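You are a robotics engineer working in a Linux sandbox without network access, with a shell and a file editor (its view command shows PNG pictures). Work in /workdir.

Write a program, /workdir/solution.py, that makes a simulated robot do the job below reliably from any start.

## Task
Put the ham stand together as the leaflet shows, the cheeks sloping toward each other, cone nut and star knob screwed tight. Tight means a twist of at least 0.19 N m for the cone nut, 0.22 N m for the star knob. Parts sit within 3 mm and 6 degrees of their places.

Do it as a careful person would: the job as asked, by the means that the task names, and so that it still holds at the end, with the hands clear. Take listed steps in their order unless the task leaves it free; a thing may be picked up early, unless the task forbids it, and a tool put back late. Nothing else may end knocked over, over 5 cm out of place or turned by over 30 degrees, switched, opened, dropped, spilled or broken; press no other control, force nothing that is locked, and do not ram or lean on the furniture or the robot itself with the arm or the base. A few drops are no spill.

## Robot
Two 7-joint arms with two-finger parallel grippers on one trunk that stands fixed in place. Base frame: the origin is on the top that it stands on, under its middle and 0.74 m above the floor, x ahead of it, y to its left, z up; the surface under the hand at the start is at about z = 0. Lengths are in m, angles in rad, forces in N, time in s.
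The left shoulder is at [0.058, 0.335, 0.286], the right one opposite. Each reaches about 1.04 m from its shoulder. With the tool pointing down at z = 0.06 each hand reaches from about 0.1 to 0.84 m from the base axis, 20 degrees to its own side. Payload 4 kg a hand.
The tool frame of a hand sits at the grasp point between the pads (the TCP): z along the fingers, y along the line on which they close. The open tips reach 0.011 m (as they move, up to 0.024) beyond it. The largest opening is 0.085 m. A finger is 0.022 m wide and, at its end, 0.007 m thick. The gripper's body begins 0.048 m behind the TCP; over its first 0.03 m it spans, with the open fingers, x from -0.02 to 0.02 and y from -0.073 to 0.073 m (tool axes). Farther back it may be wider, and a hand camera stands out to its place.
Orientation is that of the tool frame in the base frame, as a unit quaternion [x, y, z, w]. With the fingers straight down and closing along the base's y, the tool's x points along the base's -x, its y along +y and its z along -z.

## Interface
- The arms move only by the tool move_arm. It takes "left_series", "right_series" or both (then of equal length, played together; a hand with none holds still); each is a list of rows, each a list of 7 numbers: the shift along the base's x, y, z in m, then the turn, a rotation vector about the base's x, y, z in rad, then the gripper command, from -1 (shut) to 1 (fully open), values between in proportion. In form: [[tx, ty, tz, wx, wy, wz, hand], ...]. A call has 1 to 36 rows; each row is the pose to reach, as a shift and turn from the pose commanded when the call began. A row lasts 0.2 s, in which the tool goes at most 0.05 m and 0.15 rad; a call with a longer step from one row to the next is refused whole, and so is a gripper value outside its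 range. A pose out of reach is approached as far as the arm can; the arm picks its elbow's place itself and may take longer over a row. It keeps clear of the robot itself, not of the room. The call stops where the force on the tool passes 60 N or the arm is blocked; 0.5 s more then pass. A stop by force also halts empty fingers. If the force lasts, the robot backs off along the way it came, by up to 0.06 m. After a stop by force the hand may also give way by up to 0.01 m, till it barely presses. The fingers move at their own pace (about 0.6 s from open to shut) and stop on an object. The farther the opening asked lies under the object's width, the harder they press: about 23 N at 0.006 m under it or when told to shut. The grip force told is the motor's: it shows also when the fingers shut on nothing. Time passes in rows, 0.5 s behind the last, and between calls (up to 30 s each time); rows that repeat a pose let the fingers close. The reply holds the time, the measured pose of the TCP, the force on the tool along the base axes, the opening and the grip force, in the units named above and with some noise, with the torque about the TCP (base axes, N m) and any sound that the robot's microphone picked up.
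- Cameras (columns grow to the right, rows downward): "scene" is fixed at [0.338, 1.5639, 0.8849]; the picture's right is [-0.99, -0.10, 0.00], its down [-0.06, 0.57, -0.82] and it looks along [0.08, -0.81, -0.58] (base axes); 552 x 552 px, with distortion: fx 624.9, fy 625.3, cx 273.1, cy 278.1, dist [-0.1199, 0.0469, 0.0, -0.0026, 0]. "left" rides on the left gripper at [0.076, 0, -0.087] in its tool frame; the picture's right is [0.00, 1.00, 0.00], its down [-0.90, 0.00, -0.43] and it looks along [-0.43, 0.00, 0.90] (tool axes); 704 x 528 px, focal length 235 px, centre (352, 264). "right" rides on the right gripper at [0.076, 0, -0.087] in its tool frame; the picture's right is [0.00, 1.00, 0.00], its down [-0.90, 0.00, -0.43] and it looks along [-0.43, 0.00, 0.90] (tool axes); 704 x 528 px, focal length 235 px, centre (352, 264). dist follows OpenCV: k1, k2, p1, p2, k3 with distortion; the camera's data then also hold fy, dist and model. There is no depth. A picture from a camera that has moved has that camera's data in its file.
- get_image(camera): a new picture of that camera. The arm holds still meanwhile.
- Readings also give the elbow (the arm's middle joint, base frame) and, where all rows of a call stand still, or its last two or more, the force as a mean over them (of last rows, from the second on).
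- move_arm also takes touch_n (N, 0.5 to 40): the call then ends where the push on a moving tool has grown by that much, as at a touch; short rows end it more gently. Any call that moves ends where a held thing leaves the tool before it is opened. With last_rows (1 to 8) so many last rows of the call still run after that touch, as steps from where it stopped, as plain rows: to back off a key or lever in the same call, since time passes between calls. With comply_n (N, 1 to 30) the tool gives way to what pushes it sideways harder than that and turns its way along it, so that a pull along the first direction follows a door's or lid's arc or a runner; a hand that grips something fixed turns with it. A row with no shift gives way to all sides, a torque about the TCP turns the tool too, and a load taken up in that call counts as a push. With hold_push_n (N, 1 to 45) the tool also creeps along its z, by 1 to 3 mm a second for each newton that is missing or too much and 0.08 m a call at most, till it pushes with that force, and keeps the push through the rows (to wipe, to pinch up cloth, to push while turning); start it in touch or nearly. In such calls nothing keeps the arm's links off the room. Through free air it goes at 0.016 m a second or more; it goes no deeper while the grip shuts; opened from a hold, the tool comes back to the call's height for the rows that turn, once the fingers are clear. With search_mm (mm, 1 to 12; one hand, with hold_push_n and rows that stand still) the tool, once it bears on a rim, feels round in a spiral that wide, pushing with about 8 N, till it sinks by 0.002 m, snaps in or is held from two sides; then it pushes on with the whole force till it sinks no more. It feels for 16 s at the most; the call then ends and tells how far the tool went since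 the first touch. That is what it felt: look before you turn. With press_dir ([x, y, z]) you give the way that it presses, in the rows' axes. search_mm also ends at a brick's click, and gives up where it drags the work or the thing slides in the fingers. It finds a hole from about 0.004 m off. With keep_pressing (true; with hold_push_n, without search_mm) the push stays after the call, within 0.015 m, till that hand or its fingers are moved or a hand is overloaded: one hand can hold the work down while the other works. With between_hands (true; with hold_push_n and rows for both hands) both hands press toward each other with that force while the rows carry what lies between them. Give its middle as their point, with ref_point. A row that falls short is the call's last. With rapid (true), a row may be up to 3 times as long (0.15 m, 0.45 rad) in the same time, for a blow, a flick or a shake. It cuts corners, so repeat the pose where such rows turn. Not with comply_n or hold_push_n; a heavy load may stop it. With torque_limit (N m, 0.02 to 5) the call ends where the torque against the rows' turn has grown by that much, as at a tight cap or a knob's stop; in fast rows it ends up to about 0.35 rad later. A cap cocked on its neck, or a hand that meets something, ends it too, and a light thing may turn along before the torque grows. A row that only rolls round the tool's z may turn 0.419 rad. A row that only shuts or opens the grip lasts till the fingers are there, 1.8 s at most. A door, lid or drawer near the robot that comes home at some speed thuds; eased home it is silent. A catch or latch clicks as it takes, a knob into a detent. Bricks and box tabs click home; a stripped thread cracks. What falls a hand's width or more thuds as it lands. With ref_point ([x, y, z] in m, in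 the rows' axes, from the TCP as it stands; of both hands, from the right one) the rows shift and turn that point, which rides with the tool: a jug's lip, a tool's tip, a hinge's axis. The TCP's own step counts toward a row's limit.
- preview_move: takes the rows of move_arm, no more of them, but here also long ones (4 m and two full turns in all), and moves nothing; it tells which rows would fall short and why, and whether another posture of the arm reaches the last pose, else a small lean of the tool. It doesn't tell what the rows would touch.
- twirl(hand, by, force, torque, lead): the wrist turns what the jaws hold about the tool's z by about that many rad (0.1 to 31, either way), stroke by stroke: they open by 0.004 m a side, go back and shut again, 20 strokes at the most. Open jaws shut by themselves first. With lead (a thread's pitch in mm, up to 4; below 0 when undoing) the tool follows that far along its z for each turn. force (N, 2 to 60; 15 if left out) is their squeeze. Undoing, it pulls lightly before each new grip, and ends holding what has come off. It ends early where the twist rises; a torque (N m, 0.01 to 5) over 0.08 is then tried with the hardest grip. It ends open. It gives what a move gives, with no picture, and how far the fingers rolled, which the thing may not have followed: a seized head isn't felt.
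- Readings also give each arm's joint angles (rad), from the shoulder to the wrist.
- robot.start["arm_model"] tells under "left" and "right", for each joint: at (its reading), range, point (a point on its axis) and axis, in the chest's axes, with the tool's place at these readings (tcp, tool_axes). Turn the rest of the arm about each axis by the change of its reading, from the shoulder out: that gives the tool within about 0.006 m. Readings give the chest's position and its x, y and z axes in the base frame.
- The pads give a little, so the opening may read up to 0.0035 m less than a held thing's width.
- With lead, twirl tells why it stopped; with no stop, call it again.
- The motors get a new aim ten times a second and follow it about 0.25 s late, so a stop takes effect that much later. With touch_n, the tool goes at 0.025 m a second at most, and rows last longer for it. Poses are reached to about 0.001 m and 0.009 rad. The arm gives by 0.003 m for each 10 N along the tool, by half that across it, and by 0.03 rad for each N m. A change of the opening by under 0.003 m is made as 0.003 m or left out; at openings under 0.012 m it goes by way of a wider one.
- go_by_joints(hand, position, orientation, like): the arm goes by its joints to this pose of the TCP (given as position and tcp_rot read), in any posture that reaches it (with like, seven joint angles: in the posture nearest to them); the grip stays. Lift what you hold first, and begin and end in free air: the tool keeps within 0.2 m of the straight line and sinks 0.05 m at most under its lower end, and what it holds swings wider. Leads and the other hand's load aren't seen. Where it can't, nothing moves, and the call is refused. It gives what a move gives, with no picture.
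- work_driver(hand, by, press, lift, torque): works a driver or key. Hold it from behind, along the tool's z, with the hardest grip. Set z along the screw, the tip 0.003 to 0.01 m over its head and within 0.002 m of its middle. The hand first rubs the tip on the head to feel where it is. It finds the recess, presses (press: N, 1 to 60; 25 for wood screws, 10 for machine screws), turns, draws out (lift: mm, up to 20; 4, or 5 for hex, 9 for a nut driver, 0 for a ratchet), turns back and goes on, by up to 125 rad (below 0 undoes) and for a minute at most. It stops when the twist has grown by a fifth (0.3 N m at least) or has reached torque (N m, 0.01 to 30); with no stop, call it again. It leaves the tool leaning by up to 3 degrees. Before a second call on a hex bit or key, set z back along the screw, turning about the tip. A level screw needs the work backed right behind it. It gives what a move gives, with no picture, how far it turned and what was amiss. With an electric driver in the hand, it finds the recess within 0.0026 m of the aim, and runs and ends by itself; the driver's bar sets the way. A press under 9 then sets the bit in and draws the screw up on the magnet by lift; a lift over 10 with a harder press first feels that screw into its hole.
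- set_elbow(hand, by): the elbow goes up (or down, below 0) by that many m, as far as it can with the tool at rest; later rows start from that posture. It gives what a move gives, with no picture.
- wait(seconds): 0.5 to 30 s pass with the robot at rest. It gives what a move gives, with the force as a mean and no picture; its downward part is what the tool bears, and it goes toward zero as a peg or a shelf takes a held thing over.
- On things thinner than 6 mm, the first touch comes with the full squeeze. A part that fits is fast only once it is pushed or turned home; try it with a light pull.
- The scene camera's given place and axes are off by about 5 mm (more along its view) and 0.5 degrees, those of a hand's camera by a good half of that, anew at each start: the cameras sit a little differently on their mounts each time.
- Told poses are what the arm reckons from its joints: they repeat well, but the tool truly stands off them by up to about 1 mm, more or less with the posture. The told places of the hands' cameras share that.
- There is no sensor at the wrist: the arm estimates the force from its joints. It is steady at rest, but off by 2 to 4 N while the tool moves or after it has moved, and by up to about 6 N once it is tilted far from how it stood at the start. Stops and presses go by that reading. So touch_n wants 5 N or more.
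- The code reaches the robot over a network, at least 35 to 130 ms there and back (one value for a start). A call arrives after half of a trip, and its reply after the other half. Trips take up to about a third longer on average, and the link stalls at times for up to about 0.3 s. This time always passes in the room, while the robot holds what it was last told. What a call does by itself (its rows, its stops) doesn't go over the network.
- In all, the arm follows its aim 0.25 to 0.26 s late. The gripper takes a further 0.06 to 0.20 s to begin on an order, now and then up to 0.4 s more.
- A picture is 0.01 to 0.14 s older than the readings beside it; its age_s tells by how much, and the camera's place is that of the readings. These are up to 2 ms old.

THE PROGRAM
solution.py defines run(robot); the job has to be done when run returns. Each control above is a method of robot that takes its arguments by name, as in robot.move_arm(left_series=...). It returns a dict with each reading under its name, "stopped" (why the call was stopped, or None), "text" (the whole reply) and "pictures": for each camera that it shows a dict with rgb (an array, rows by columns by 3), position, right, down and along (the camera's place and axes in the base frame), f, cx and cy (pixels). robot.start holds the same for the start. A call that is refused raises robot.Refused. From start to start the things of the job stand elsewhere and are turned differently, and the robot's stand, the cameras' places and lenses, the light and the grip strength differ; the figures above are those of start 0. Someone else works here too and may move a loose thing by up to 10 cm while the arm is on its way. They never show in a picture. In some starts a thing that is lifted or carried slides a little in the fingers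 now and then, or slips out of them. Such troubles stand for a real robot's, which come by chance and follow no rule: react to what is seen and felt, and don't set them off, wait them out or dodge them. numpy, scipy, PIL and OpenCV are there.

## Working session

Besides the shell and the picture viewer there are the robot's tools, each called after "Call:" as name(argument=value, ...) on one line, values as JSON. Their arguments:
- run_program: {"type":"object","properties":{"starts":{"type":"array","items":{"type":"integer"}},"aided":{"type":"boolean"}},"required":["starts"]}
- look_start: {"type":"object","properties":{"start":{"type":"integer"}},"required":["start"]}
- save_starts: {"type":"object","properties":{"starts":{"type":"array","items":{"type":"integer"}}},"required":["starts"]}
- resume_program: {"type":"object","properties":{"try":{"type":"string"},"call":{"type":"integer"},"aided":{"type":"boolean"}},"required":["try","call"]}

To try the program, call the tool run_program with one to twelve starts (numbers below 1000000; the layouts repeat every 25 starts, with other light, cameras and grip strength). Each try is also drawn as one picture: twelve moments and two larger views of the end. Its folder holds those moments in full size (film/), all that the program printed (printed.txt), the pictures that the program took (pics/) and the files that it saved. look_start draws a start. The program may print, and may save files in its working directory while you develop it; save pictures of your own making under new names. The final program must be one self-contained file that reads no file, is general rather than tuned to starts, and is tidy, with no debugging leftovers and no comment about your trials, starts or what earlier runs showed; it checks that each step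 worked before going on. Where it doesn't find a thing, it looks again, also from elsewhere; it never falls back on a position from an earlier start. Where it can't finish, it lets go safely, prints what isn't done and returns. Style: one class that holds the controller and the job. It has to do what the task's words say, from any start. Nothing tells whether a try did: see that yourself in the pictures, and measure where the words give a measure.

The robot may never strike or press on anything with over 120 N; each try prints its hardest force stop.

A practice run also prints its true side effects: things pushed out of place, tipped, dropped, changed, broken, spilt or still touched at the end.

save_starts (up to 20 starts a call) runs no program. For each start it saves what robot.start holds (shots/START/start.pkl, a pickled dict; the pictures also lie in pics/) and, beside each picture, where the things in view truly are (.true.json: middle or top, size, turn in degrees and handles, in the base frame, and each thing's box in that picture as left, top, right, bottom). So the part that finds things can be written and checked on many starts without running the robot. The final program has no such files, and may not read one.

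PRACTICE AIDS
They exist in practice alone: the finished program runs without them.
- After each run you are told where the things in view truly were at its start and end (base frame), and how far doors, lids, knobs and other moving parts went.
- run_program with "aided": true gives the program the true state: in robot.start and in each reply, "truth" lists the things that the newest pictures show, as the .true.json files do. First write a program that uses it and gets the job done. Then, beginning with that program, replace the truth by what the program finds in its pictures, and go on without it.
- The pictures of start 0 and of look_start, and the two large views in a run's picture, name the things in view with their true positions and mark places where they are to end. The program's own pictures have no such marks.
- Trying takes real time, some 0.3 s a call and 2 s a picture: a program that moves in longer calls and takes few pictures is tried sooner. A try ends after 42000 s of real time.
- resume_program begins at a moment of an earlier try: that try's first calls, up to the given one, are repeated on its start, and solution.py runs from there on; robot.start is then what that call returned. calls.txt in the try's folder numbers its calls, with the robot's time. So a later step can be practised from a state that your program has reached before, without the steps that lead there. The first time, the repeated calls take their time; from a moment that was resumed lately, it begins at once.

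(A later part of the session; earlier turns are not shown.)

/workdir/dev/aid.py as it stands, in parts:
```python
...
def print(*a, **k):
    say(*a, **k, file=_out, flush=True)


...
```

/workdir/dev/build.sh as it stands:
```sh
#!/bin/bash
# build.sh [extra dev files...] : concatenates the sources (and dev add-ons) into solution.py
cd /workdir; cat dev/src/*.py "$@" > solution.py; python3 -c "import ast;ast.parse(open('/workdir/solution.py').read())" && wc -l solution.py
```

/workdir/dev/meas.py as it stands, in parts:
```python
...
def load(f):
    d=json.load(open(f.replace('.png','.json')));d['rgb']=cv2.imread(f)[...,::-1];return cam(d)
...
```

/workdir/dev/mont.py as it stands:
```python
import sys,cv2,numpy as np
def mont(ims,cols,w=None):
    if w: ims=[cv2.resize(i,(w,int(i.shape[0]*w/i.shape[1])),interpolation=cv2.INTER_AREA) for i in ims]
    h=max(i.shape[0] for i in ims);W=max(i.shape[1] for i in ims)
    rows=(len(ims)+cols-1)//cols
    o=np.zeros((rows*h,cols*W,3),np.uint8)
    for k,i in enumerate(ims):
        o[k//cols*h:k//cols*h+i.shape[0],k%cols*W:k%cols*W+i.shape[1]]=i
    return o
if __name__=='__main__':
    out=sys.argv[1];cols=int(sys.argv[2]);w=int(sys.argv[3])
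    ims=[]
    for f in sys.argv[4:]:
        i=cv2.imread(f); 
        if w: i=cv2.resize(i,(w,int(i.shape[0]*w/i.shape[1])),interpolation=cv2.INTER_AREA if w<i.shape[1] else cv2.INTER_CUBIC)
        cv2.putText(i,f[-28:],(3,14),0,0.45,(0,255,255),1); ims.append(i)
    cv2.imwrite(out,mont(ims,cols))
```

Call:
run_program(starts=[259,260,261,262,263,264,266,267,268,269,270,271])

```text
start 259: the program ran to its end; ended at 1714 s after 702 calls; force stops 0; side effects: none; picture: runs/045_start259/film.png
truly, at the start (base frame, m): ham stand board middle [0.585, -0.256, 0.02], turned -30.0 degrees; stand post middle [0.37, -0.131, 0.1], turned -135.0 degrees; stand arm middle [0.318, -0.286, 0.009], turned 5.0 degrees; hoof rest middle [0.14, -0.032, 0.049], turned 152.0 degrees; side cheek middle [0.852, -0.549, 0.039], turned 133.0 degrees; side cheek middle [0.552, -0.7, 0.039], turned 102.0 degrees; steel dish middle [0.438, -0.389, 0.008], turned -102.0 degrees; cone nut middle [0.491, -0.484, 0.014], turned 127.0 degrees; star knob middle [0.432, -0.066, 0.014], turned 58.0 degrees; leaflet middle [0.266, -0.565, 0.133], turned 139.0 degrees; cheek holder middle [0.65, -0.58, 0.013], turned 135.0 degrees
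truly, at the end (base frame, m): ham stand board middle [0.585, -0.255, 0.02], turned -31.0 degrees; stand post middle [0.701, -0.324, 0.106], turned 150.0 degrees; stand arm middle [0.672, -0.306, 0.187], turned -32.0 degrees; hoof rest middle [0.642, -0.287, 0.219], turned 148.0 degrees; side cheek middle [0.559, -0.29, 0.047], turned 149.0 degrees; side cheek middle [0.604, -0.215, 0.047], turned -31.0 degrees; steel dish middle [0.495, -0.202, 0.036], turned -93.0 degrees; cone nut middle [0.495, -0.202, 0.051], turned 48.0 degrees; star knob middle [0.701, -0.324, 0.21], turned -49.0 degrees; leaflet middle [0.266, -0.565, 0.133], turned 139.0 degrees
steel dish: the grip missed the steel dish; trying again
The ham stand is put together.

start 260: the program ran to its end; ended at 1555 s after 633 calls; force stops 0; side effects: none; picture: runs/045_start260/film.png
truly, at the start (base frame, m): ham stand board middle [0.542, -0.317, 0.02], turned -57.0 degrees; stand post middle [0.151, -0.268, 0.1], turned 84.0 degrees; stand arm middle [0.277, 0.034, 0.009], turned 123.0 degrees; hoof rest middle [0.184, -0.097, 0.049], turned 136.0 degrees; side cheek middle [0.49, -0.493, 0.039], turned 120.0 degrees; side cheek middle [0.523, -0.724, 0.039], turned -26.0 degrees; steel dish middle [0.781, -0.507, 0.008], turned 49.0 degrees; cone nut middle [0.904, -0.496, 0.014], turned 77.0 degrees; star knob middle [0.446, -0.066, 0.014], turned -6.0 degrees; leaflet middle [0.276, -0.534, 0.133], turned 135.0 degrees; parts block middle [0.223, -0.135, 0.013], turned 136.0 degrees; cheek holder middle [0.686, -0.615, 0.013], turned 135.0 degrees
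truly, at the end (base frame, m): ham stand board middle [0.542, -0.316, 0.02], turned -57.0 degrees; stand post middle [0.615, -0.43, 0.106], turned 33.0 degrees; stand arm middle [0.597, -0.4, 0.187], turned -59.0 degrees; hoof rest middle [0.58, -0.37, 0.219], turned 121.0 degrees; side cheek middle [0.577, -0.288, 0.047], turned -57.0 degrees; side cheek middle [0.502, -0.336, 0.047], turned 123.0 degrees; steel dish middle [0.485, -0.229, 0.036], turned 7.0 degrees; cone nut middle [0.485, -0.228, 0.051], turned 129.0 degrees; star knob middle [0.615, -0.43, 0.21], turned -81.0 degrees; leaflet middle [0.276, -0.534, 0.133], turned 135.0 degrees
post: the post slipped out of the fingers; trying again
The ham stand is put together.

start 261: the program ran to its end; ended at 1505 s after 585 calls; force stops 0; side effects: none; picture: runs/045_start261/film.png
truly, at the start (base frame, m): ham stand board middle [0.745, -0.282, 0.02], turned 135.0 degrees; stand post middle [0.3, -0.219, 0.1], turned 104.0 degrees; stand arm middle [0.546, -0.064, 0.009], turned 178.0 degrees; hoof rest middle [0.306, -0.026, 0.049], turned 116.0 degrees; side cheek middle [0.585, -0.527, 0.039], turned -125.0 degrees; side cheek middle [0.881, -0.52, 0.039], turned 146.0 degrees; steel dish middle [0.811, -0.61, 0.008], turned -136.0 degrees; cone nut middle [0.635, -0.432, 0.014], turned 121.0 degrees; star knob middle [0.22, 0.044, 0.014], turned 35.0 degrees; leaflet middle [0.348, -0.522, 0.133], turned 135.0 degrees; parts block middle [0.33, -0.075, 0.013], turned 116.0 degrees; cheek holder middle [0.721, -0.509, 0.013], turned 135.0 degrees
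truly, at the end (base frame, m): ham stand board middle [0.744, -0.29, 0.02], turned 135.0 degrees; stand post middle [0.648, -0.195, 0.106], turned 135.0 degrees; stand arm middle [0.673, -0.22, 0.187], turned 135.0 degrees; hoof rest middle [0.698, -0.245, 0.219], turned 135.0 degrees; side cheek middle [0.717, -0.325, 0.047], turned 136.0 degrees; side cheek middle [0.779, -0.263, 0.047], turned -44.0 degrees; steel dish middle [0.819, -0.363, 0.036], turned -110.0 degrees; cone nut middle [0.819, -0.364, 0.051], turned -159.0 degrees; star knob middle [0.648, -0.195, 0.21], turned -59.0 degrees; leaflet middle [0.348, -0.522, 0.133], turned 135.0 degrees
The ham stand is put together.

start 262: the program ran to its end; ended at 1780 s after 722 calls; force stops 0; side effects: none; picture: runs/045_start262/film.png
truly, at the start (base frame, m): ham stand board middle [0.505, -0.326, 0.02], turned 133.0 degrees; stand post middle [0.32, 0.096, 0.1], turned 45.0 degrees; stand arm middle [0.661, -0.257, 0.009], turned -168.0 degrees; hoof rest middle [0.199, -0.081, 0.049], turned 161.0 degrees; side cheek middle [0.819, -0.545, 0.039], turned 99.0 degrees; side cheek middle [0.399, -0.423, 0.039], turned -63.0 degrees; steel dish middle [0.775, -0.454, 0.008], turned 129.0 degrees; cone nut middle [0.502, -0.603, 0.014], turned 45.0 degrees; star knob middle [0.385, -0.008, 0.014], turned -102.0 degrees; leaflet middle [0.257, -0.567, 0.133], turned 135.0 degrees; parts block middle [0.251, -0.099, 0.013], turned 161.0 degrees; cheek holder middle [0.686, -0.615, 0.013], turned 135.0 degrees
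truly, at the end (base frame, m): ham stand board middle [0.505, -0.326, 0.02], turned 133.0 degrees; stand post middle [0.412, -0.227, 0.106], turned 133.0 degrees; stand arm middle [0.436, -0.253, 0.187], turned 133.0 degrees; hoof rest middle [0.46, -0.278, 0.219], turned 131.0 degrees; side cheek middle [0.476, -0.36, 0.047], turned 133.0 degrees; side cheek middle [0.54, -0.3, 0.047], turned -46.0 degrees; steel dish middle [0.576, -0.403, 0.036], turned 104.0 degrees; cone nut middle [0.576, -0.403, 0.051], turned -3.0 degrees; star knob middle [0.413, -0.227, 0.21], turned -135.0 degrees; leaflet middle [0.257, -0.567, 0.133], turned 135.0 degrees
cone nut: the cone nut slipped out of the fingers; trying again
cone nut: the cone nut slipped out of the fingers; trying again
cone nut: the cone nut slipped out of the fingers; trying again
The ham stand is put together.

start 263: the program ran to its end; ended at 1385 s after 574 calls; force stops 0; side effects: none; picture: runs/045_start263/film.png
truly, at the start (base frame, m): ham stand board middle [0.564, -0.358, 0.02], turned -145.0 degrees; stand post middle [0.265, 0.001, 0.1], turned 95.0 degrees; stand arm middle [0.393, -0.069, 0.009], turned 102.0 degrees; hoof rest middle [0.183, -0.115, 0.049], turned 117.0 degrees; side cheek middle [0.817, -0.557, 0.039], turned -98.0 degrees; side cheek middle [0.588, -0.673, 0.039], turned -92.0 degrees; steel dish middle [0.725, -0.489, 0.008], turned 133.0 degrees; cone nut middle [0.698, -0.718, 0.014], turned 148.0 degrees; star knob middle [0.51, -0.157, 0.014], turned -3.0 degrees; leaflet middle [0.274, -0.557, 0.133], turned 134.0 degrees; cheek holder middle [0.686, -0.615, 0.013], turned 135.0 degrees
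truly, at the end (base frame, m): ham stand board middle [0.563, -0.358, 0.02], turned -145.0 degrees; stand post middle [0.453, -0.436, 0.106], turned 35.0 degrees; stand arm middle [0.482, -0.416, 0.187], turned -146.0 degrees; hoof rest middle [0.51, -0.396, 0.219], turned 34.0 degrees; side cheek middle [0.542, -0.319, 0.047], turned 35.0 degrees; side cheek middle [0.593, -0.391, 0.047], turned -145.0 degrees; steel dish middle [0.649, -0.298, 0.036], turned 145.0 degrees; cone nut middle [0.649, -0.297, 0.051], turned 129.0 degrees; star knob middle [0.453, -0.435, 0.21], turned -45.0 degrees; leaflet middle [0.274, -0.557, 0.133], turned 134.0 degrees
The ham stand is put together.

start 264: the program ran to its end; ended at 1606 s after 651 calls; force stops 0; side effects: none; picture: runs/045_start264/film.png
truly, at the start (base frame, m): ham stand board middle [0.525, -0.357, 0.02], turned -147.0 degrees; stand post middle [0.371, -0.203, 0.1], turned -65.0 degrees; stand arm middle [0.39, -0.026, 0.009], turned -54.0 degrees; hoof rest middle [0.223, -0.21, 0.049], turned 121.0 degrees; side cheek middle [0.897, -0.485, 0.039], turned -18.0 degrees; side cheek middle [0.869, -0.594, 0.039], turned -172.0 degrees; steel dish middle [0.707, -0.498, 0.008], turned 136.0 degrees; cone nut middle [0.608, -0.744, 0.014], turned 164.0 degrees; star knob middle [0.269, -0.044, 0.014], turned -151.0 degrees; leaflet middle [0.257, -0.549, 0.133], turned 137.0 degrees; parts block middle [0.252, -0.257, 0.013], turned 121.0 degrees; cheek holder middle [0.721, -0.651, 0.013], turned 135.0 degrees
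truly, at the end (base frame, m): ham stand board middle [0.525, -0.358, 0.02], turned -147.0 degrees; stand post middle [0.411, -0.431, 0.106], turned -57.0 degrees; stand arm middle [0.441, -0.412, 0.187], turned -147.0 degrees; hoof rest middle [0.47, -0.393, 0.219], turned 33.0 degrees; side cheek middle [0.505, -0.318, 0.047], turned 33.0 degrees; side cheek middle [0.553, -0.392, 0.047], turned -147.0 degrees; steel dish middle [0.613, -0.301, 0.036], turned 154.0 degrees; cone nut middle [0.613, -0.301, 0.051], turned 100.0 degrees; star knob middle [0.411, -0.431, 0.21], turned 137.0 degrees; leaflet middle [0.257, -0.549, 0.133], turned 137.0 degrees
first cheek: there is no way to put the first cheek there; trying again
arm: the arm slipped out of the fingers; trying again
The ham stand is put together.

start 266: the program ran to its end; ended at 1933 s after 854 calls; force stops 0; side effects: none; picture: runs/045_start266/film.png
truly, at the start (base frame, m): ham stand board middle [0.505, -0.13, 0.02], turned 42.0 degrees; stand post middle [0.111, -0.161, 0.1], turned -92.0 degrees; stand arm middle [0.277, 0.221, 0.009], turned -107.0 degrees; hoof rest middle [0.26, -0.011, 0.049], turned 156.0 degrees; side cheek middle [0.517, -0.344, 0.039], turned 172.0 degrees; side cheek middle [0.817, -0.497, 0.039], turned 56.0 degrees; steel dish middle [0.702, -0.272, 0.008], turned 167.0 degrees; cone nut middle [0.816, -0.351, 0.014], turned 12.0 degrees; star knob middle [0.184, 0.097, 0.014], turned -120.0 degrees; leaflet middle [0.362, -0.509, 0.133], turned 144.0 degrees; parts block middle [0.311, -0.033, 0.013], turned 156.0 degrees; cheek holder middle [0.686, -0.474, 0.013], turned 135.0 degrees
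truly, at the end (base frame, m): ham stand board middle [0.505, -0.129, 0.02], turned 42.0 degrees; stand post middle [0.605, -0.038, 0.106], turned 42.0 degrees; stand arm middle [0.579, -0.061, 0.187], turned 42.0 degrees; hoof rest middle [0.554, -0.085, 0.219], turned 42.0 degrees; side cheek middle [0.472, -0.099, 0.047], turned 42.0 degrees; side cheek middle [0.531, -0.165, 0.047], turned -138.0 degrees; steel dish middle [0.427, -0.199, 0.036], turned 147.0 degrees; cone nut middle [0.427, -0.199, 0.051], turned -14.0 degrees; star knob middle [0.605, -0.038, 0.21], turned -154.0 degrees
cone nut: the cone nut slipped out of the fingers; trying again
post: the post slipped out of the fingers; trying again
post: the post slipped out of the fingers; trying again
The ham stand is put together.

start 267: the program ran to its end; ended at 3269 s after 1693 calls; force stops 0; side effects: none; picture: runs/045_start267/film.png
truly, at the start (base frame, m): ham stand board middle [0.606, -0.302, 0.02], turned 150.0 degrees; stand post middle [0.342, -0.39, 0.1], turned 32.0 degrees; stand arm middle [0.32, -0.051, 0.009], turned -45.0 degrees; hoof rest middle [0.157, -0.132, 0.049], turned 101.0 degrees; side cheek middle [0.56, -0.682, 0.039], turned 40.0 degrees; side cheek middle [0.522, -0.48, 0.039], turned 43.0 degrees; steel dish middle [0.862, -0.466, 0.008], turned -47.0 degrees; cone nut middle [0.467, -0.53, 0.014], turned -135.0 degrees; star knob middle [0.255, 0.062, 0.014], turned 11.0 degrees; leaflet middle [0.286, -0.576, 0.133], turned 128.0 degrees
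truly, at the end (base frame, m): ham stand board middle [0.606, -0.302, 0.02], turned 149.0 degrees; stand post middle [0.489, -0.233, 0.106], turned -31.0 degrees; stand arm middle [0.52, -0.251, 0.187], turned 149.0 degrees; hoof rest middle [0.55, -0.269, 0.219], turned -31.0 degrees; side cheek middle [0.588, -0.342, 0.047], turned 149.0 degrees; side cheek middle [0.632, -0.266, 0.047], turned -31.0 degrees; steel dish middle [0.696, -0.354, 0.036], turned -34.0 degrees; cone nut middle [0.696, -0.355, 0.051], turned 69.0 degrees; star knob middle [0.489, -0.233, 0.21], turned -44.0 degrees; leaflet middle [0.286, -0.576, 0.133], turned 128.0 degrees
arm: the grip missed the arm; trying again
arm: the arm doesn't go in; trying again
arm: the arm doesn't go in; trying again
arm: the arm doesn't go in; trying again
arm: the arm doesn't go in; trying again
arm: the arm doesn't go in; trying again
arm: the arm doesn't go in; trying again
hoof rest: the hoof rest doesn't go in; trying again
The ham stand is put together.

start 268: the program ran to its end; ended at 2232 s after 693 calls; force stops 0; side effects: none; picture: runs/045_start268/film.png
truly, at the start (base frame, m): ham stand board middle [0.553, -0.212, 0.02], turned 135.0 degrees; stand post middle [0.358, -0.276, 0.1], turned -112.0 degrees; stand arm middle [0.384, 0.015, 0.009], turned 32.0 degrees; hoof rest middle [0.146, -0.04, 0.049], turned 138.0 degrees; side cheek middle [0.684, -0.129, 0.039], turned 161.0 degrees; side cheek middle [0.681, -0.598, 0.039], turned 116.0 degrees; steel dish middle [0.819, -0.387, 0.008], turned -38.0 degrees; cone nut middle [0.645, -0.658, 0.014], turned -94.0 degrees; star knob middle [0.278, -0.031, 0.014], turned 45.0 degrees; leaflet middle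 [0.38, -0.515, 0.133], turned 133.0 degrees
truly, at the end (base frame, m): ham stand board middle [0.577, -0.224, 0.02], turned 134.0 degrees; stand post middle [0.483, -0.126, 0.106], turned -46.0 degrees; stand arm middle [0.507, -0.152, 0.187], turned 132.0 degrees; hoof rest middle [0.531, -0.178, 0.219], turned -47.0 degrees; side cheek middle [0.612, -0.197, 0.047], turned -47.0 degrees; side cheek middle [0.548, -0.258, 0.047], turned 134.0 degrees; steel dish middle [0.649, -0.3, 0.036], turned -18.0 degrees; cone nut middle [0.649, -0.3, 0.051], turned -70.0 degrees; star knob middle [0.483, -0.126, 0.21], turned -2.0 degrees
cone nut: the cone nut is not where it was seen; trying again
cone nut: the fingers came off the part; trying again
The ham stand is put together.

start 269: the program ran to its end; ended at 1465 s after 583 calls; force stops 0; side effects: none; picture: runs/045_start269/film.png
truly, at the start (base frame, m): ham stand board middle [0.445, -0.273, 0.02], turned 30.0 degrees; stand post middle [0.243, -0.046, 0.1], turned -44.0 degrees; stand arm middle [0.168, 0.108, 0.009], turned -113.0 degrees; hoof rest middle [0.157, -0.1, 0.049], turned 110.0 degrees; side cheek middle [0.472, -0.524, 0.039], turned 19.0 degrees; side cheek middle [0.75, -0.514, 0.039], turned -4.0 degrees; steel dish middle [0.865, -0.466, 0.008], turned 45.0 degrees; cone nut middle [0.664, -0.436, 0.014], turned -160.0 degrees; star knob middle [0.401, -0.051, 0.014], turned 97.0 degrees; leaflet middle [0.261, -0.561, 0.133], turned 136.0 degrees; cheek holder middle [0.65, -0.58, 0.013], turned 135.0 degrees; parts block middle [0.176, -0.152, 0.013], turned 110.0 degrees
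truly, at the end (base frame, m): ham stand board middle [0.445, -0.273, 0.02], turned 30.0 degrees; stand post middle [0.562, -0.206, 0.106], turned -60.0 degrees; stand arm middle [0.531, -0.222, 0.187], turned 28.0 degrees; hoof rest middle [0.5, -0.239, 0.219], turned 27.0 degrees; side cheek middle [0.462, -0.314, 0.047], turned -150.0 degrees; side cheek middle [0.418, -0.237, 0.047], turned 30.0 degrees; steel dish middle [0.353, -0.324, 0.036], turned -63.0 degrees; cone nut middle [0.353, -0.325, 0.051], turned 42.0 degrees; star knob middle [0.562, -0.206, 0.21], turned 67.0 degrees; leaflet middle [0.261, -0.561, 0.133], turned 136.0 degrees
The ham stand is put together.

start 270: the program ran to its end; ended at 1739 s after 760 calls; force stops 0; side effects: none; picture: runs/045_start270/film.png
truly, at the start (base frame, m): ham stand board middle [0.57, -0.372, 0.02], turned 56.0 degrees; stand post middle [0.346, -0.369, 0.1], turned 3.0 degrees; stand arm middle [0.506, -0.135, 0.009], turned 10.0 degrees; hoof rest middle [0.177, -0.116, 0.049], turned 134.0 degrees; side cheek middle [0.674, -0.486, 0.039], turned 48.0 degrees; side cheek middle [0.589, -0.652, 0.039], turned 51.0 degrees; steel dish middle [0.794, -0.45, 0.008], turned -74.0 degrees; cone nut middle [0.904, -0.483, 0.014], turned -59.0 degrees; star knob middle [0.385, -0.276, 0.014], turned 140.0 degrees; leaflet middle [0.263, -0.543, 0.133], turned 131.0 degrees; parts block middle [0.216, -0.155, 0.013], turned 134.0 degrees; cheek holder middle [0.686, -0.615, 0.013], turned 135.0 degrees
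truly, at the end (base frame, m): ham stand board middle [0.57, -0.372, 0.02], turned 56.0 degrees; stand post middle [0.646, -0.261, 0.106], turned 56.0 degrees; stand arm middle [0.626, -0.289, 0.187], turned 55.0 degrees; hoof rest middle [0.606, -0.318, 0.219], turned -126.0 degrees; side cheek middle [0.604, -0.401, 0.047], turned -124.0 degrees; side cheek middle [0.531, -0.351, 0.047], turned 56.0 degrees; steel dish middle [0.511, -0.459, 0.036], turned -112.0 degrees; cone nut middle [0.511, -0.459, 0.051], turned 46.0 degrees; star knob middle [0.646, -0.261, 0.21], turned 152.0 degrees; leaflet middle [0.263, -0.543, 0.133], turned 131.0 degrees
arm: the arm doesn't go in; trying again
The ham stand is put together.

start 271: the program ran to its end; ended at 1803 s after 791 calls; force stops 0; side effects: none; picture: runs/045_start271/film.png
truly, at the start (base frame, m): ham stand board middle [0.51, -0.264, 0.02], turned -151.0 degrees; stand post middle [0.287, -0.248, 0.1], turned 151.0 degrees; stand arm middle [0.218, 0.08, 0.009], turned 60.0 degrees; hoof rest middle [0.27, -0.057, 0.049], turned 118.0 degrees; side cheek middle [0.555, -0.469, 0.039], turned -169.0 degrees; side cheek middle [0.775, -0.711, 0.039], turned -103.0 degrees; steel dish middle [0.75, -0.442, 0.008], turned -60.0 degrees; cone nut middle [0.613, -0.588, 0.014], turned 165.0 degrees; star knob middle [0.405, -0.041, 0.014], turned -37.0 degrees; leaflet middle [0.328, -0.537, 0.133], turned 131.0 degrees; parts block middle [0.296, -0.105, 0.013], turned 118.0 degrees
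truly, at the end (base frame, m): ham stand board middle [0.509, -0.264, 0.02], turned -151.0 degrees; stand post middle [0.391, -0.33, 0.106], turned 120.0 degrees; stand arm middle [0.422, -0.313, 0.187], turned -151.0 degrees; hoof rest middle [0.453, -0.297, 0.219], turned 29.0 degrees; side cheek middle [0.492, -0.223, 0.047], turned 29.0 degrees; side cheek middle [0.535, -0.299, 0.047], turned -151.0 degrees; steel dish middle [0.6, -0.211, 0.036], turned -61.0 degrees; cone nut middle [0.6, -0.212, 0.051], turned 140.0 degrees; star knob middle [0.391, -0.33, 0.21], turned -103.0 degrees; leaflet middle [0.328, -0.537, 0.133], turned 131.0 degrees
steel dish: the grip missed the steel dish; trying again
cone nut: the cone nut doesn't stay still in the fingers; trying again
cone nut: the cone nut slipped out of the fingers; trying again
The ham stand is put together.
```

```bash
cd /workdir && head -3 dev/end036.txt && cat dev/endcheck.py && cat dev/endfit.py
```

```text
236 735 -289 136  639 -194 106 136  663 -219 187 135  688 -244 219 135  770 -261 47 -44  709 -324 47 136  811 -362 36 0  810 -363 51 0  639 -194 210 0
237 505 -326 133  413 -227 106 43  436 -253 187 132  459 -279 219 133  476 -359 47 133  540 -300 47 -46  576 -403 36 0  576 -403 51 0  413 -227 210 0
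238 563 -358 -145  452 -435 106 35  481 -416 187 -147  511 -397 219 34  542 -320 47 35  592 -392 47 -145  649 -298 36 0  649 -298 51 0  452 -435 210 0
"""endcheck.py < table: start  board(x y yaw) post arm hoof cheek cheek dish nut knob (x y z yaw each): errors in the board's frame"""
import sys,numpy as np
NOM=dict(post=(135,0,106),arm=(100,0,187),hoof=(65,0,219),c1=(-5,44,47),c2=(-5,44,47),dish=(-105,0,36),nut=(-105,0,51),knob=(135,0,210))
for line in sys.stdin:
    v=list(map(float,line.split()))
    if not v: continue
    s,b,p=int(v[0]),v[1:4],np.reshape(v[4:],(8,4))
    # refine the board's heading from the dish/nut and the post/knob, as the told turn is rounded to a degree
    a=np.radians(b[2]);R=np.array([[np.cos(a),np.sin(a)],[-np.sin(a),np.cos(a)]]);out=[];worst=0;wa=0
    for (n,at),q in zip(NOM.items(),p):
        l=R@(q[:2]-b[:2]);at=np.array(at,float);want=0
        if n[0]=='c':
            at[1]*=np.sign(l[1]);want=180*(l[1]<0)
        e=np.append(l,q[2])-at
        per={'post':90,'arm':360,'hoof':180,'c1':360,'c2':360}.get(n)
        ang=((q[3]-b[2]-want+per/2)%per-per/2) if per else 0
        out.append(f"{n} {np.linalg.norm(e):.1f}"+(f"/{ang:+.0f}" if per else ''));worst=max(worst,np.linalg.norm(e));wa=max(wa,abs(ang))
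    print(s,*out,f"| worst {worst:.1f} mm {wa:.0f} deg")
"""endfit.py < table: as endcheck, but the board's frame is fitted to everything that sits directly in it"""
import sys,numpy as np
from scipy.optimize import least_squares
rows=[]
for line in sys.stdin:
    v=list(map(float,line.split()))
    if not v: continue
    s,b,p=int(v[0]),np.array(v[1:4]),np.reshape(v[4:],(8,4))
    def loc(f,q):
        a=np.radians(f[2]);return np.array([[np.cos(a),np.sin(a)],[-np.sin(a),np.cos(a)]])@(q[:2]-f[:2])
    def res(f):
        r=[*(loc(f,b)/.29),(f[2]-b[2])/.29,*((loc(f,p[6])-(-105,0))/.3),*((loc(f,p[5])-(-105,0))/.4),loc(f,p[0])[1]/.5]
        for c in p[3:5]: l=loc(f,c);r+=list((l-(-5,44*np.sign(l[1])))/.4)
        return r
    f=least_squares(res,b).x
    k,a,h=loc(f,p[7])-(135,0),loc(f,p[1])-(100,0),loc(f,p[2])-(65,0)
    rows.append((*k,*a,*h,(p[1,3]-f[2]+90)%180-90,(p[0,3]-f[2]+45)%90-45))
    print(s,'knob',k.round(1),'arm',a.round(1),'hoof',h.round(1),f'|{np.hypot(*h):.1f}| arm yaw {rows[-1][6]:.1f} post yaw {rows[-1][7]:.1f}')
print(np.mean(rows,0).round(2),np.std(rows,0).round(2))
```

View /workdir/runs/045_start268/film.png

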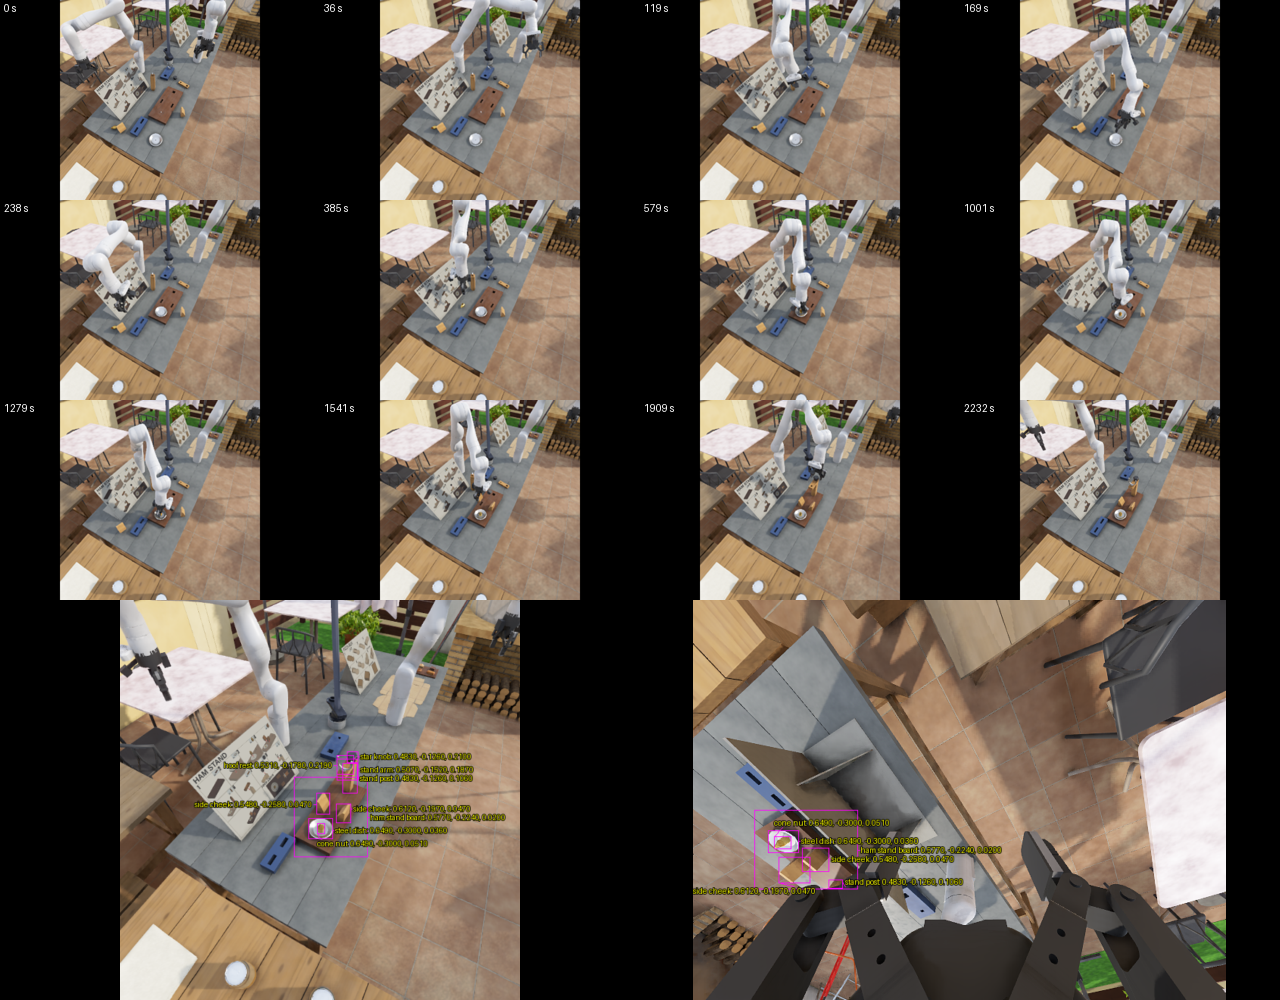

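```bash
cd /workdir && cat > dev/end045.txt <<'E'
259 585 -255 -31  701 -324 106 150  672 -306 187 -32  642 -287 219 148  559 -290 47 149  604 -215 47 -31  495 -202 36 0  495 -202 51 0  701 -324 210 0
260 542 -316 -57  615 -430 106 33  597 -400 187 -59  580 -370 219 121  577 -288 47 -57  502 -336 47 123  485 -229 36 0  485 -228 51 0  615 -430 210 0
261 744 -290 135  648 -195 106 135  673 -220 187 135  698 -245 219 135  717 -325 47 136  779 -263 47 -44  819 -363 36 0  819 -364 51 0  648 -195 210 0
262 505 -326 133  412 -227 106 133  436 -253 187 133  460 -278 219 131  476 -360 47 133  540 -300 47 -46  576 -403 36 0  576 -403 51 0  413 -227 210 0
263 563 -358 -145  453 -436 106 35  482 -416 187 -146  510 -396 219 34  542 -319 47 35  593 -391 47 -145  649 -298 36 0  649 -297 51 0  453 -435 210 0
264 525 -358 -147  411 -431 106 -57  441 -412 187 -147  470 -393 219 33  505 -318 47 33  553 -392 47 -147  613 -301 36 0  613 -301 51 0  411 -431 210 0
266 505 -129 42  605 -38 106 42  579 -61 187 42  554 -85 219 42  472 -99 47 42  531 -165 47 -138  427 -199 36 0  427 -199 51 0  605 -38 210 0
267 606 -302 149  489 -233 106 -31  520 -251 187 149  550 -269 219 -31  588 -342 47 149  632 -266 47 -31  696 -354 36 0  696 -355 51 0  489 -233 210 0
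268 577 -224 134  483 -126 106 -46  507 -152 187 132  531 -178 219 -47  612 -197 47 -47  548 -258 47 134  649 -300 36 0  649 -300 51 0  483 -126 210 0
269 445 -273 30  562 -206 106 -60  531 -222 187 28  500 -239 219 27  462 -314 47 -150  418 -237 47 30  353 -324 36 0  353 -325 51 0  562 -206 210 0
270 570 -372 56  646 -261 106 56  626 -289 187 55  606 -318 219 -126  604 -401 47 -124  531 -351 47 56  511 -459 36 0  511 -459 51 0  646 -261 210 0
271 509 -264 -151  391 -330 106 120  422 -313 187 -151  453 -297 219 29  492 -223 47 29  535 -299 47 -151  600 -211 36 0  600 -212 51 0  391 -330 210 0
E
python3 dev/endcheck.py < dev/end045.txt; python3 dev/endfit.py < dev/end045.txt; for s in 259 260 261 262 263 264 266 267 268 269 270 271; do echo -n "$s: "; awk '$4=="twirl"{printf "%s(%.0f) ",$1,$2-t} {t=$2}' runs/045_start$s/calls.txt; echo; done
```

```text
259 post 0.6/+1 arm 1.4/-1 hoof 2.0/-1 c1 1.0/+0 c2 0.7/+0 dish 1.1 nut 1.1 knob 0.6 | worst 2.0 mm 1 deg
260 post 0.9/+0 arm 0.6/-2 hoof 2.6/-2 c1 0.8/+0 c2 0.4/+0 dish 1.1 nut 0.2 knob 0.9 | worst 2.6 mm 2 deg
261 post 0.7/+0 arm 0.8/+0 hoof 1.0/+0 c1 0.7/+1 c2 0.7/+1 dish 1.5 nut 0.8 knob 0.7 | worst 1.5 mm 1 deg
262 post 1.0/+0 arm 0.8/+0 hoof 0.8/-2 c1 0.4/+0 c2 0.7/+1 dish 0.6 nut 0.6 knob 0.3 | worst 1.0 mm 2 deg
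263 post 0.8/+0 arm 1.1/-1 hoof 0.8/-1 c1 0.2/+0 c2 0.7/+0 dish 0.2 nut 0.8 knob 0.7 | worst 1.1 mm 1 deg
264 post 0.9/+0 arm 0.5/+0 hoof 0.6/+0 c1 0.4/+0 c2 0.2/+0 dish 0.2 nut 0.2 knob 0.9 | worst 0.9 mm 0 deg
266 post 0.7/+0 arm 1.1/+0 hoof 0.9/+0 c1 0.7/+0 c2 0.3/+0 dish 0.3 nut 0.3 knob 0.7 | worst 1.1 mm 0 deg
267 post 1.4/+0 arm 0.6/+0 hoof 0.6/+0 c1 0.5/+0 c2 1.3/+0 dish 2.1 nut 1.1 knob 1.4 | worst 2.1 mm 0 deg
268 post 0.9/+0 arm 0.5/-2 hoof 1.1/-1 c1 0.1/-1 c2 0.8/+0 dish 1.0 nut 1.0 knob 0.9 | worst 1.1 mm 2 deg
269 post 0.5/+0 arm 1.2/-2 hoof 2.0/-3 c1 0.8/+0 c2 0.8/+0 dish 1.8 nut 1.2 knob 0.5 | worst 2.0 mm 3 deg
270 post 1.1/+0 arm 0.1/-1 hoof 0.4/-2 c1 0.4/+0 c2 0.6/+0 dish 0.3 nut 0.3 knob 1.1 | worst 1.1 mm 2 deg
271 post 0.6/+1 arm 0.7/+0 hoof 1.7/+0 c1 0.1/+0 c2 1.1/+0 dish 2.3 nut 1.4 knob 0.6 | worst 2.3 mm 1 deg
259 knob [-0.5 -0.2] arm [0.4 0.5] hoof [-0.1  1.6] |1.6| arm yaw -1.3 post yaw 0.7
260 knob [ 0.1 -0.4] arm [0.1 0.7] hoof [0.7 2.7] |2.8| arm yaw -1.9 post yaw 0.1
261 knob [0.3 0. ] arm [-0.1  0.2] hoof [-0.4  0.4] |0.6| arm yaw -0.3 post yaw -0.3
262 knob [ 0.  -0.5] arm [0.3 0.4] hoof [ 0.7 -0.2] |0.7| arm yaw 0.0 post yaw 0.0
263 knob [-0.5 -0.6] arm [-0.2  0.6] hoof [0.4 0.4] |0.6| arm yaw -1.2 post yaw -0.2
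264 knob [ 0.3 -0.3] arm [-0.2  0. ] hoof [ 0.1 -0.2] |0.2| arm yaw 0.2 post yaw 0.2
266 knob [0.  0.4] arm [0.3 0.8] hoof [ 0.7 -0.3] |0.7| arm yaw -0.0 post yaw -0.0
267 knob [0.4 0.1] arm [-0.5 -0.1] hoof [-0.5  0.2] |0.5| arm yaw -0.5 post yaw -0.5
268 knob [0.5 0.1] arm [0.2 0.7] hoof [-0.2  1.3] |1.3| arm yaw -1.7 post yaw 0.3
269 knob [0.2 0.1] arm [0.4 1.5] hoof [-0.   2.1] |2.1| arm yaw -1.6 post yaw 0.4
270 knob [-0.5 -0.2] arm [0.1 0.5] hoof [-0.1  0.8] |0.8| arm yaw -0.8 post yaw 0.2
271 knob [ 0.3 -0.3] arm [-0.   0.2] hoof [0.1 1.6] |1.6| arm yaw -0.5 post yaw 0.5
[ 0.06 -0.15  0.07  0.51  0.11  0.86 -0.81  0.11] [0.35 0.3  0.26 0.41 0.4  0.94 0.68 0.33]
259: 294(34) 296(44) 298(34) 300(44) 302(50) 304(30) 608(45) 610(36) 612(46) 614(36) 616(41) 618(14) 
260: 194(34) 196(44) 198(34) 200(43) 202(39) 204(13) 523(35) 525(44) 527(35) 529(45) 531(42) 533(13) 
261: 192(34) 194(45) 196(34) 198(45) 200(49) 202(39) 204(26) 491(35) 493(45) 495(34) 497(44) 499(40) 501(14) 
262: 353(34) 355(35) 357(43) 359(34) 361(72) 363(51) 365(51) 624(35) 626(44) 628(44) 630(36) 632(43) 634(13) 
263: 208(34) 210(44) 212(35) 214(44) 216(30) 218(13) 469(36) 471(35) 473(46) 475(37) 477(42) 479(13) 
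264: 197(34) 199(34) 201(44) 203(34) 205(42) 207(54) 553(36) 555(37) 557(45) 559(36) 561(42) 563(13) 
266: 271(34) 273(43) 275(34) 277(43) 279(49) 281(12) 757(35) 759(44) 761(45) 763(35) 765(40) 767(14) 
267: 224(34) 226(43) 228(34) 230(43) 232(37) 234(38) 236(61) 1435(36) 1437(46) 1439(37) 1441(47) 1443(45) 1445(13) 
268: 252(35) 254(44) 256(34) 258(43) 260(46) 262(64) 264(50) 266(58) 268(66) 270(16) 311(63) 313(53) 315(37) 317(34) 319(54) 321(40) 323(66) 584(36) 586(46) 588(37) 590(46) 592(43) 594(13) 
269: 200(34) 202(43) 204(34) 206(43) 208(40) 210(13) 483(35) 485(44) 487(36) 489(45) 491(43) 493(13) 
270: 234(34) 236(43) 238(34) 240(43) 242(40) 244(13) 661(35) 663(44) 665(36) 667(45) 669(42) 671(13) 
271: 426(34) 428(34) 430(43) 432(34) 434(39) 436(38) 700(35) 702(35) 704(44) 706(46) 708(30) 710(14) 
```

```bash
cd /workdir && dev/build.sh dev/aid.py && python3 - <<'E'
import glob,json,numpy as np,subprocess
run='045_start267'
calls=[l.split() for l in open(f'runs/{run}/calls.txt')]
gi=[c for c in calls if c[3]=='get_image']
ps=sorted(int(f.split('/')[-1].split('_')[0]) for f in glob.glob(f'runs/{run}/pics/*.png'))[3:]
for p,c in zip(ps,gi):
    if 390<int(c[0])<780 or 1290<int(c[0])<1420:
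        f=glob.glob(f'runs/{run}/pics/{p:03d}_*.json')[0]
        print(p,c[0],f[-8:-5],np.round(json.load(open(f))['position'],2).tolist(),end=' | ')
E
```

```text
2007 solution.py
440 392 ght [0.4, -0.48, 0.33] | 446 397 ght [0.33, -0.36, 0.34] | 452 403 ght [0.32, -0.35, 0.31] | 455 406 ght [0.49, -0.22, 0.32] | 457 408 ght [0.52, -0.19, 0.3] | 460 411 ght [0.52, -0.19, 0.27] | 466 417 ght [0.49, -0.19, 0.35] | 471 422 ght [0.44, -0.32, 0.33] | 476 426 ght [0.61, -0.36, 0.41] | 481 431 ght [0.2, -0.15, 0.25] | 487 437 ght [0.12, -0.04, 0.24] | 491 441 ght [0.28, -0.05, 0.22] | 496 446 ght [0.4, -0.1, 0.2] | 503 453 ght [0.28, -0.01, 0.19] | 514 463 ght [0.52, -0.26, 0.41] | 518 467 ght [0.6, -0.25, 0.34] | 524 473 ght [0.68, -0.42, 0.31] | 529 478 ght [0.49, -0.28, 0.35] | 533 482 ght [0.44, -0.14, 0.33] | 538 487 ght [0.32, -0.01, 0.22] | 544 493 ght [0.37, -0.13, 0.2] | 551 499 ght [0.33, -0.13, 0.23] | 557 505 ght [0.28, -0.02, 0.21] | 561 509 ght [0.24, -0.01, 0.17] | 567 515 ght [0.25, -0.03, 0.14] | 572 520 ght [0.54, -0.37, 0.24] | 574 522 ght [0.57, -0.36, 0.22] | 650 596 ght [0.57, -0.36, 0.25] | 656 602 ght [0.5, -0.52, 0.13] | 664 610 ght [0.61, -0.37, 0.41] | 668 614 ght [0.61, -0.35, 0.34] | 673 619 ght [0.54, -0.18, 0.31] | 678 624 ght [0.49, -0.18, 0.35] | 684 629 ght [0.54, -0.32, 0.33] | 689 634 ght [0.44, -0.46, 0.23] | 696 641 ght [0.44, -0.34, 0.21] | 702 647 ght [0.51, -0.54, 0.17] | 708 653 ght [0.5, -0.52, 0.14] | 713 658 ght [0.54, -0.37, 0.24] | 715 660 ght [0.57, -0.36, 0.22] | 791 734 ght [0.57, -0.37, 0.25] | 797 740 ght [0.55, -0.58, 0.13] | 804 747 ght [0.61, -0.37, 0.41] | 808 751 ght [0.61, -0.36, 0.34] | 813 756 ght [0.54, -0.18, 0.31] | 817 760 ght [0.49, -0.18, 0.35] | 821 764 ght [0.54, -0.32, 0.33] | 826 769 ght [0.5, -0.52, 0.23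] | 832 775 ght [0.5, -0.4, 0.21] | 1359 1294 ght [0.61, -0.16, 0.31] | 1364 1299 ght [0.49, -0.19, 0.35] | 1368 1303 ght [0.49, -0.34, 0.33] | 1373 1308 ght [0.2, -0.15, 0.25] | 1380 1315 ght [0.12, -0.04, 0.24] | 1386 1321 ght [0.5, -0.46, 0.23] | 1393 1327 ght [0.5, -0.58, 0.21] | 1398 1332 ght [0.5, -0.61, 0.17] | 1404 1338 ght [0.5, -0.59, 0.14] | 1409 1343 ght [0.54, -0.37, 0.24] | 1411 1345 ght [0.57, -0.37, 0.22] | 1421 1355 ght [0.57, -0.37, 0.19] | 1429 1363 ght [0.56, -0.24, 0.4] | 1433 1367 ght [0.44, -0.2, 0.38] | 1437 1371 ght [0.61, -0.24, 0.41] | 1443 1377 ght [0.14, -0.08, 0.25] | 1448 1382 ght [0.24, -0.17, 0.24] | 1452 1386 ght [0.3, 0.05, 0.2] | 1457 1391 ght [0.21, 0.13, 0.18] | 1464 1398 ght [0.31, 0.01, 0.2] | 1471 1404 ght [0.31, 0.01, 0.16] | 1477 1410 ght [0.49, -0.29, 0.35] | 1479 1412 ght [0.49, -0.31, 0.33] | 
```

Call:
run_program(starts=[267,268], aided=true)

```text
start 267: the program ran to its end; ended at 1676 s after 639 calls; force stops 0; side effects: none; picture: runs/046_start267/film.png
truly, at the start (base frame, m): ham stand board middle [0.606, -0.302, 0.02], turned 150.0 degrees; stand post middle [0.342, -0.39, 0.1], turned 32.0 degrees; stand arm middle [0.32, -0.051, 0.009], turned -45.0 degrees; hoof rest middle [0.157, -0.132, 0.049], turned 101.0 degrees; side cheek middle [0.56, -0.682, 0.039], turned 40.0 degrees; side cheek middle [0.522, -0.48, 0.039], turned 43.0 degrees; steel dish middle [0.862, -0.466, 0.008], turned -47.0 degrees; cone nut middle [0.467, -0.53, 0.014], turned -135.0 degrees; star knob middle [0.255, 0.062, 0.014], turned 11.0 degrees; leaflet middle [0.286, -0.576, 0.133], turned 128.0 degrees
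truly, at the end (base frame, m): ham stand board middle [0.606, -0.301, 0.02], turned 150.0 degrees; stand post middle [0.489, -0.233, 0.106], turned -30.0 degrees; stand arm middle [0.519, -0.251, 0.187], turned 149.0 degrees; hoof rest middle [0.549, -0.268, 0.219], turned -30.0 degrees; side cheek middle [0.588, -0.342, 0.047], turned 150.0 degrees; side cheek middle [0.632, -0.265, 0.047], turned -30.0 degrees; steel dish middle [0.697, -0.354, 0.036], turned -50.0 degrees; cone nut middle [0.697, -0.354, 0.051], turned 69.0 degrees; star knob middle [0.489, -0.233, 0.21], turned -45.0 degrees; leaflet middle [0.286, -0.576, 0.133], turned 128.0 degrees
built 8 calls 639 troubles

start 268: the program ran to its end; ended at 1735 s after 726 calls; force stops 0; side effects: none; picture: runs/046_start268/film.png
truly, at the start (base frame, m): ham stand board middle [0.553, -0.212, 0.02], turned 135.0 degrees; stand post middle [0.358, -0.276, 0.1], turned -112.0 degrees; stand arm middle [0.384, 0.015, 0.009], turned 32.0 degrees; hoof rest middle [0.146, -0.04, 0.049], turned 138.0 degrees; side cheek middle [0.684, -0.129, 0.039], turned 161.0 degrees; side cheek middle [0.681, -0.598, 0.039], turned 116.0 degrees; steel dish middle [0.819, -0.387, 0.008], turned -38.0 degrees; cone nut middle [0.645, -0.658, 0.014], turned -94.0 degrees; star knob middle [0.278, -0.031, 0.014], turned 45.0 degrees; leaflet middle [0.38, -0.515, 0.133], turned 133.0 degrees
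truly, at the end (base frame, m): ham stand board middle [0.553, -0.212, 0.02], turned 135.0 degrees; stand post middle [0.458, -0.116, 0.106], turned -45.0 degrees; stand arm middle [0.482, -0.141, 0.187], turned 133.0 degrees; hoof rest middle [0.506, -0.167, 0.219], turned -47.0 degrees; side cheek middle [0.588, -0.184, 0.047], turned -45.0 degrees; side cheek middle [0.525, -0.247, 0.047], turned 135.0 degrees; steel dish middle [0.626, -0.287, 0.036], turned -24.0 degrees; cone nut middle [0.626, -0.287, 0.051], turned -113.0 degrees; star knob middle [0.458, -0.116, 0.21], turned 4.0 degrees
built 8 calls 726 troubles knob:505
```

```bash
cd /workdir && cp dev/solution_045.py solution.py && rm -f v/a.png && P=runs/045_start267/pics && python3 dev/mont.py v/a.png 3 560 $P/{466,572,574,650,713,715,1409,1411,1421}_right.png
```

```text
(no output)
```

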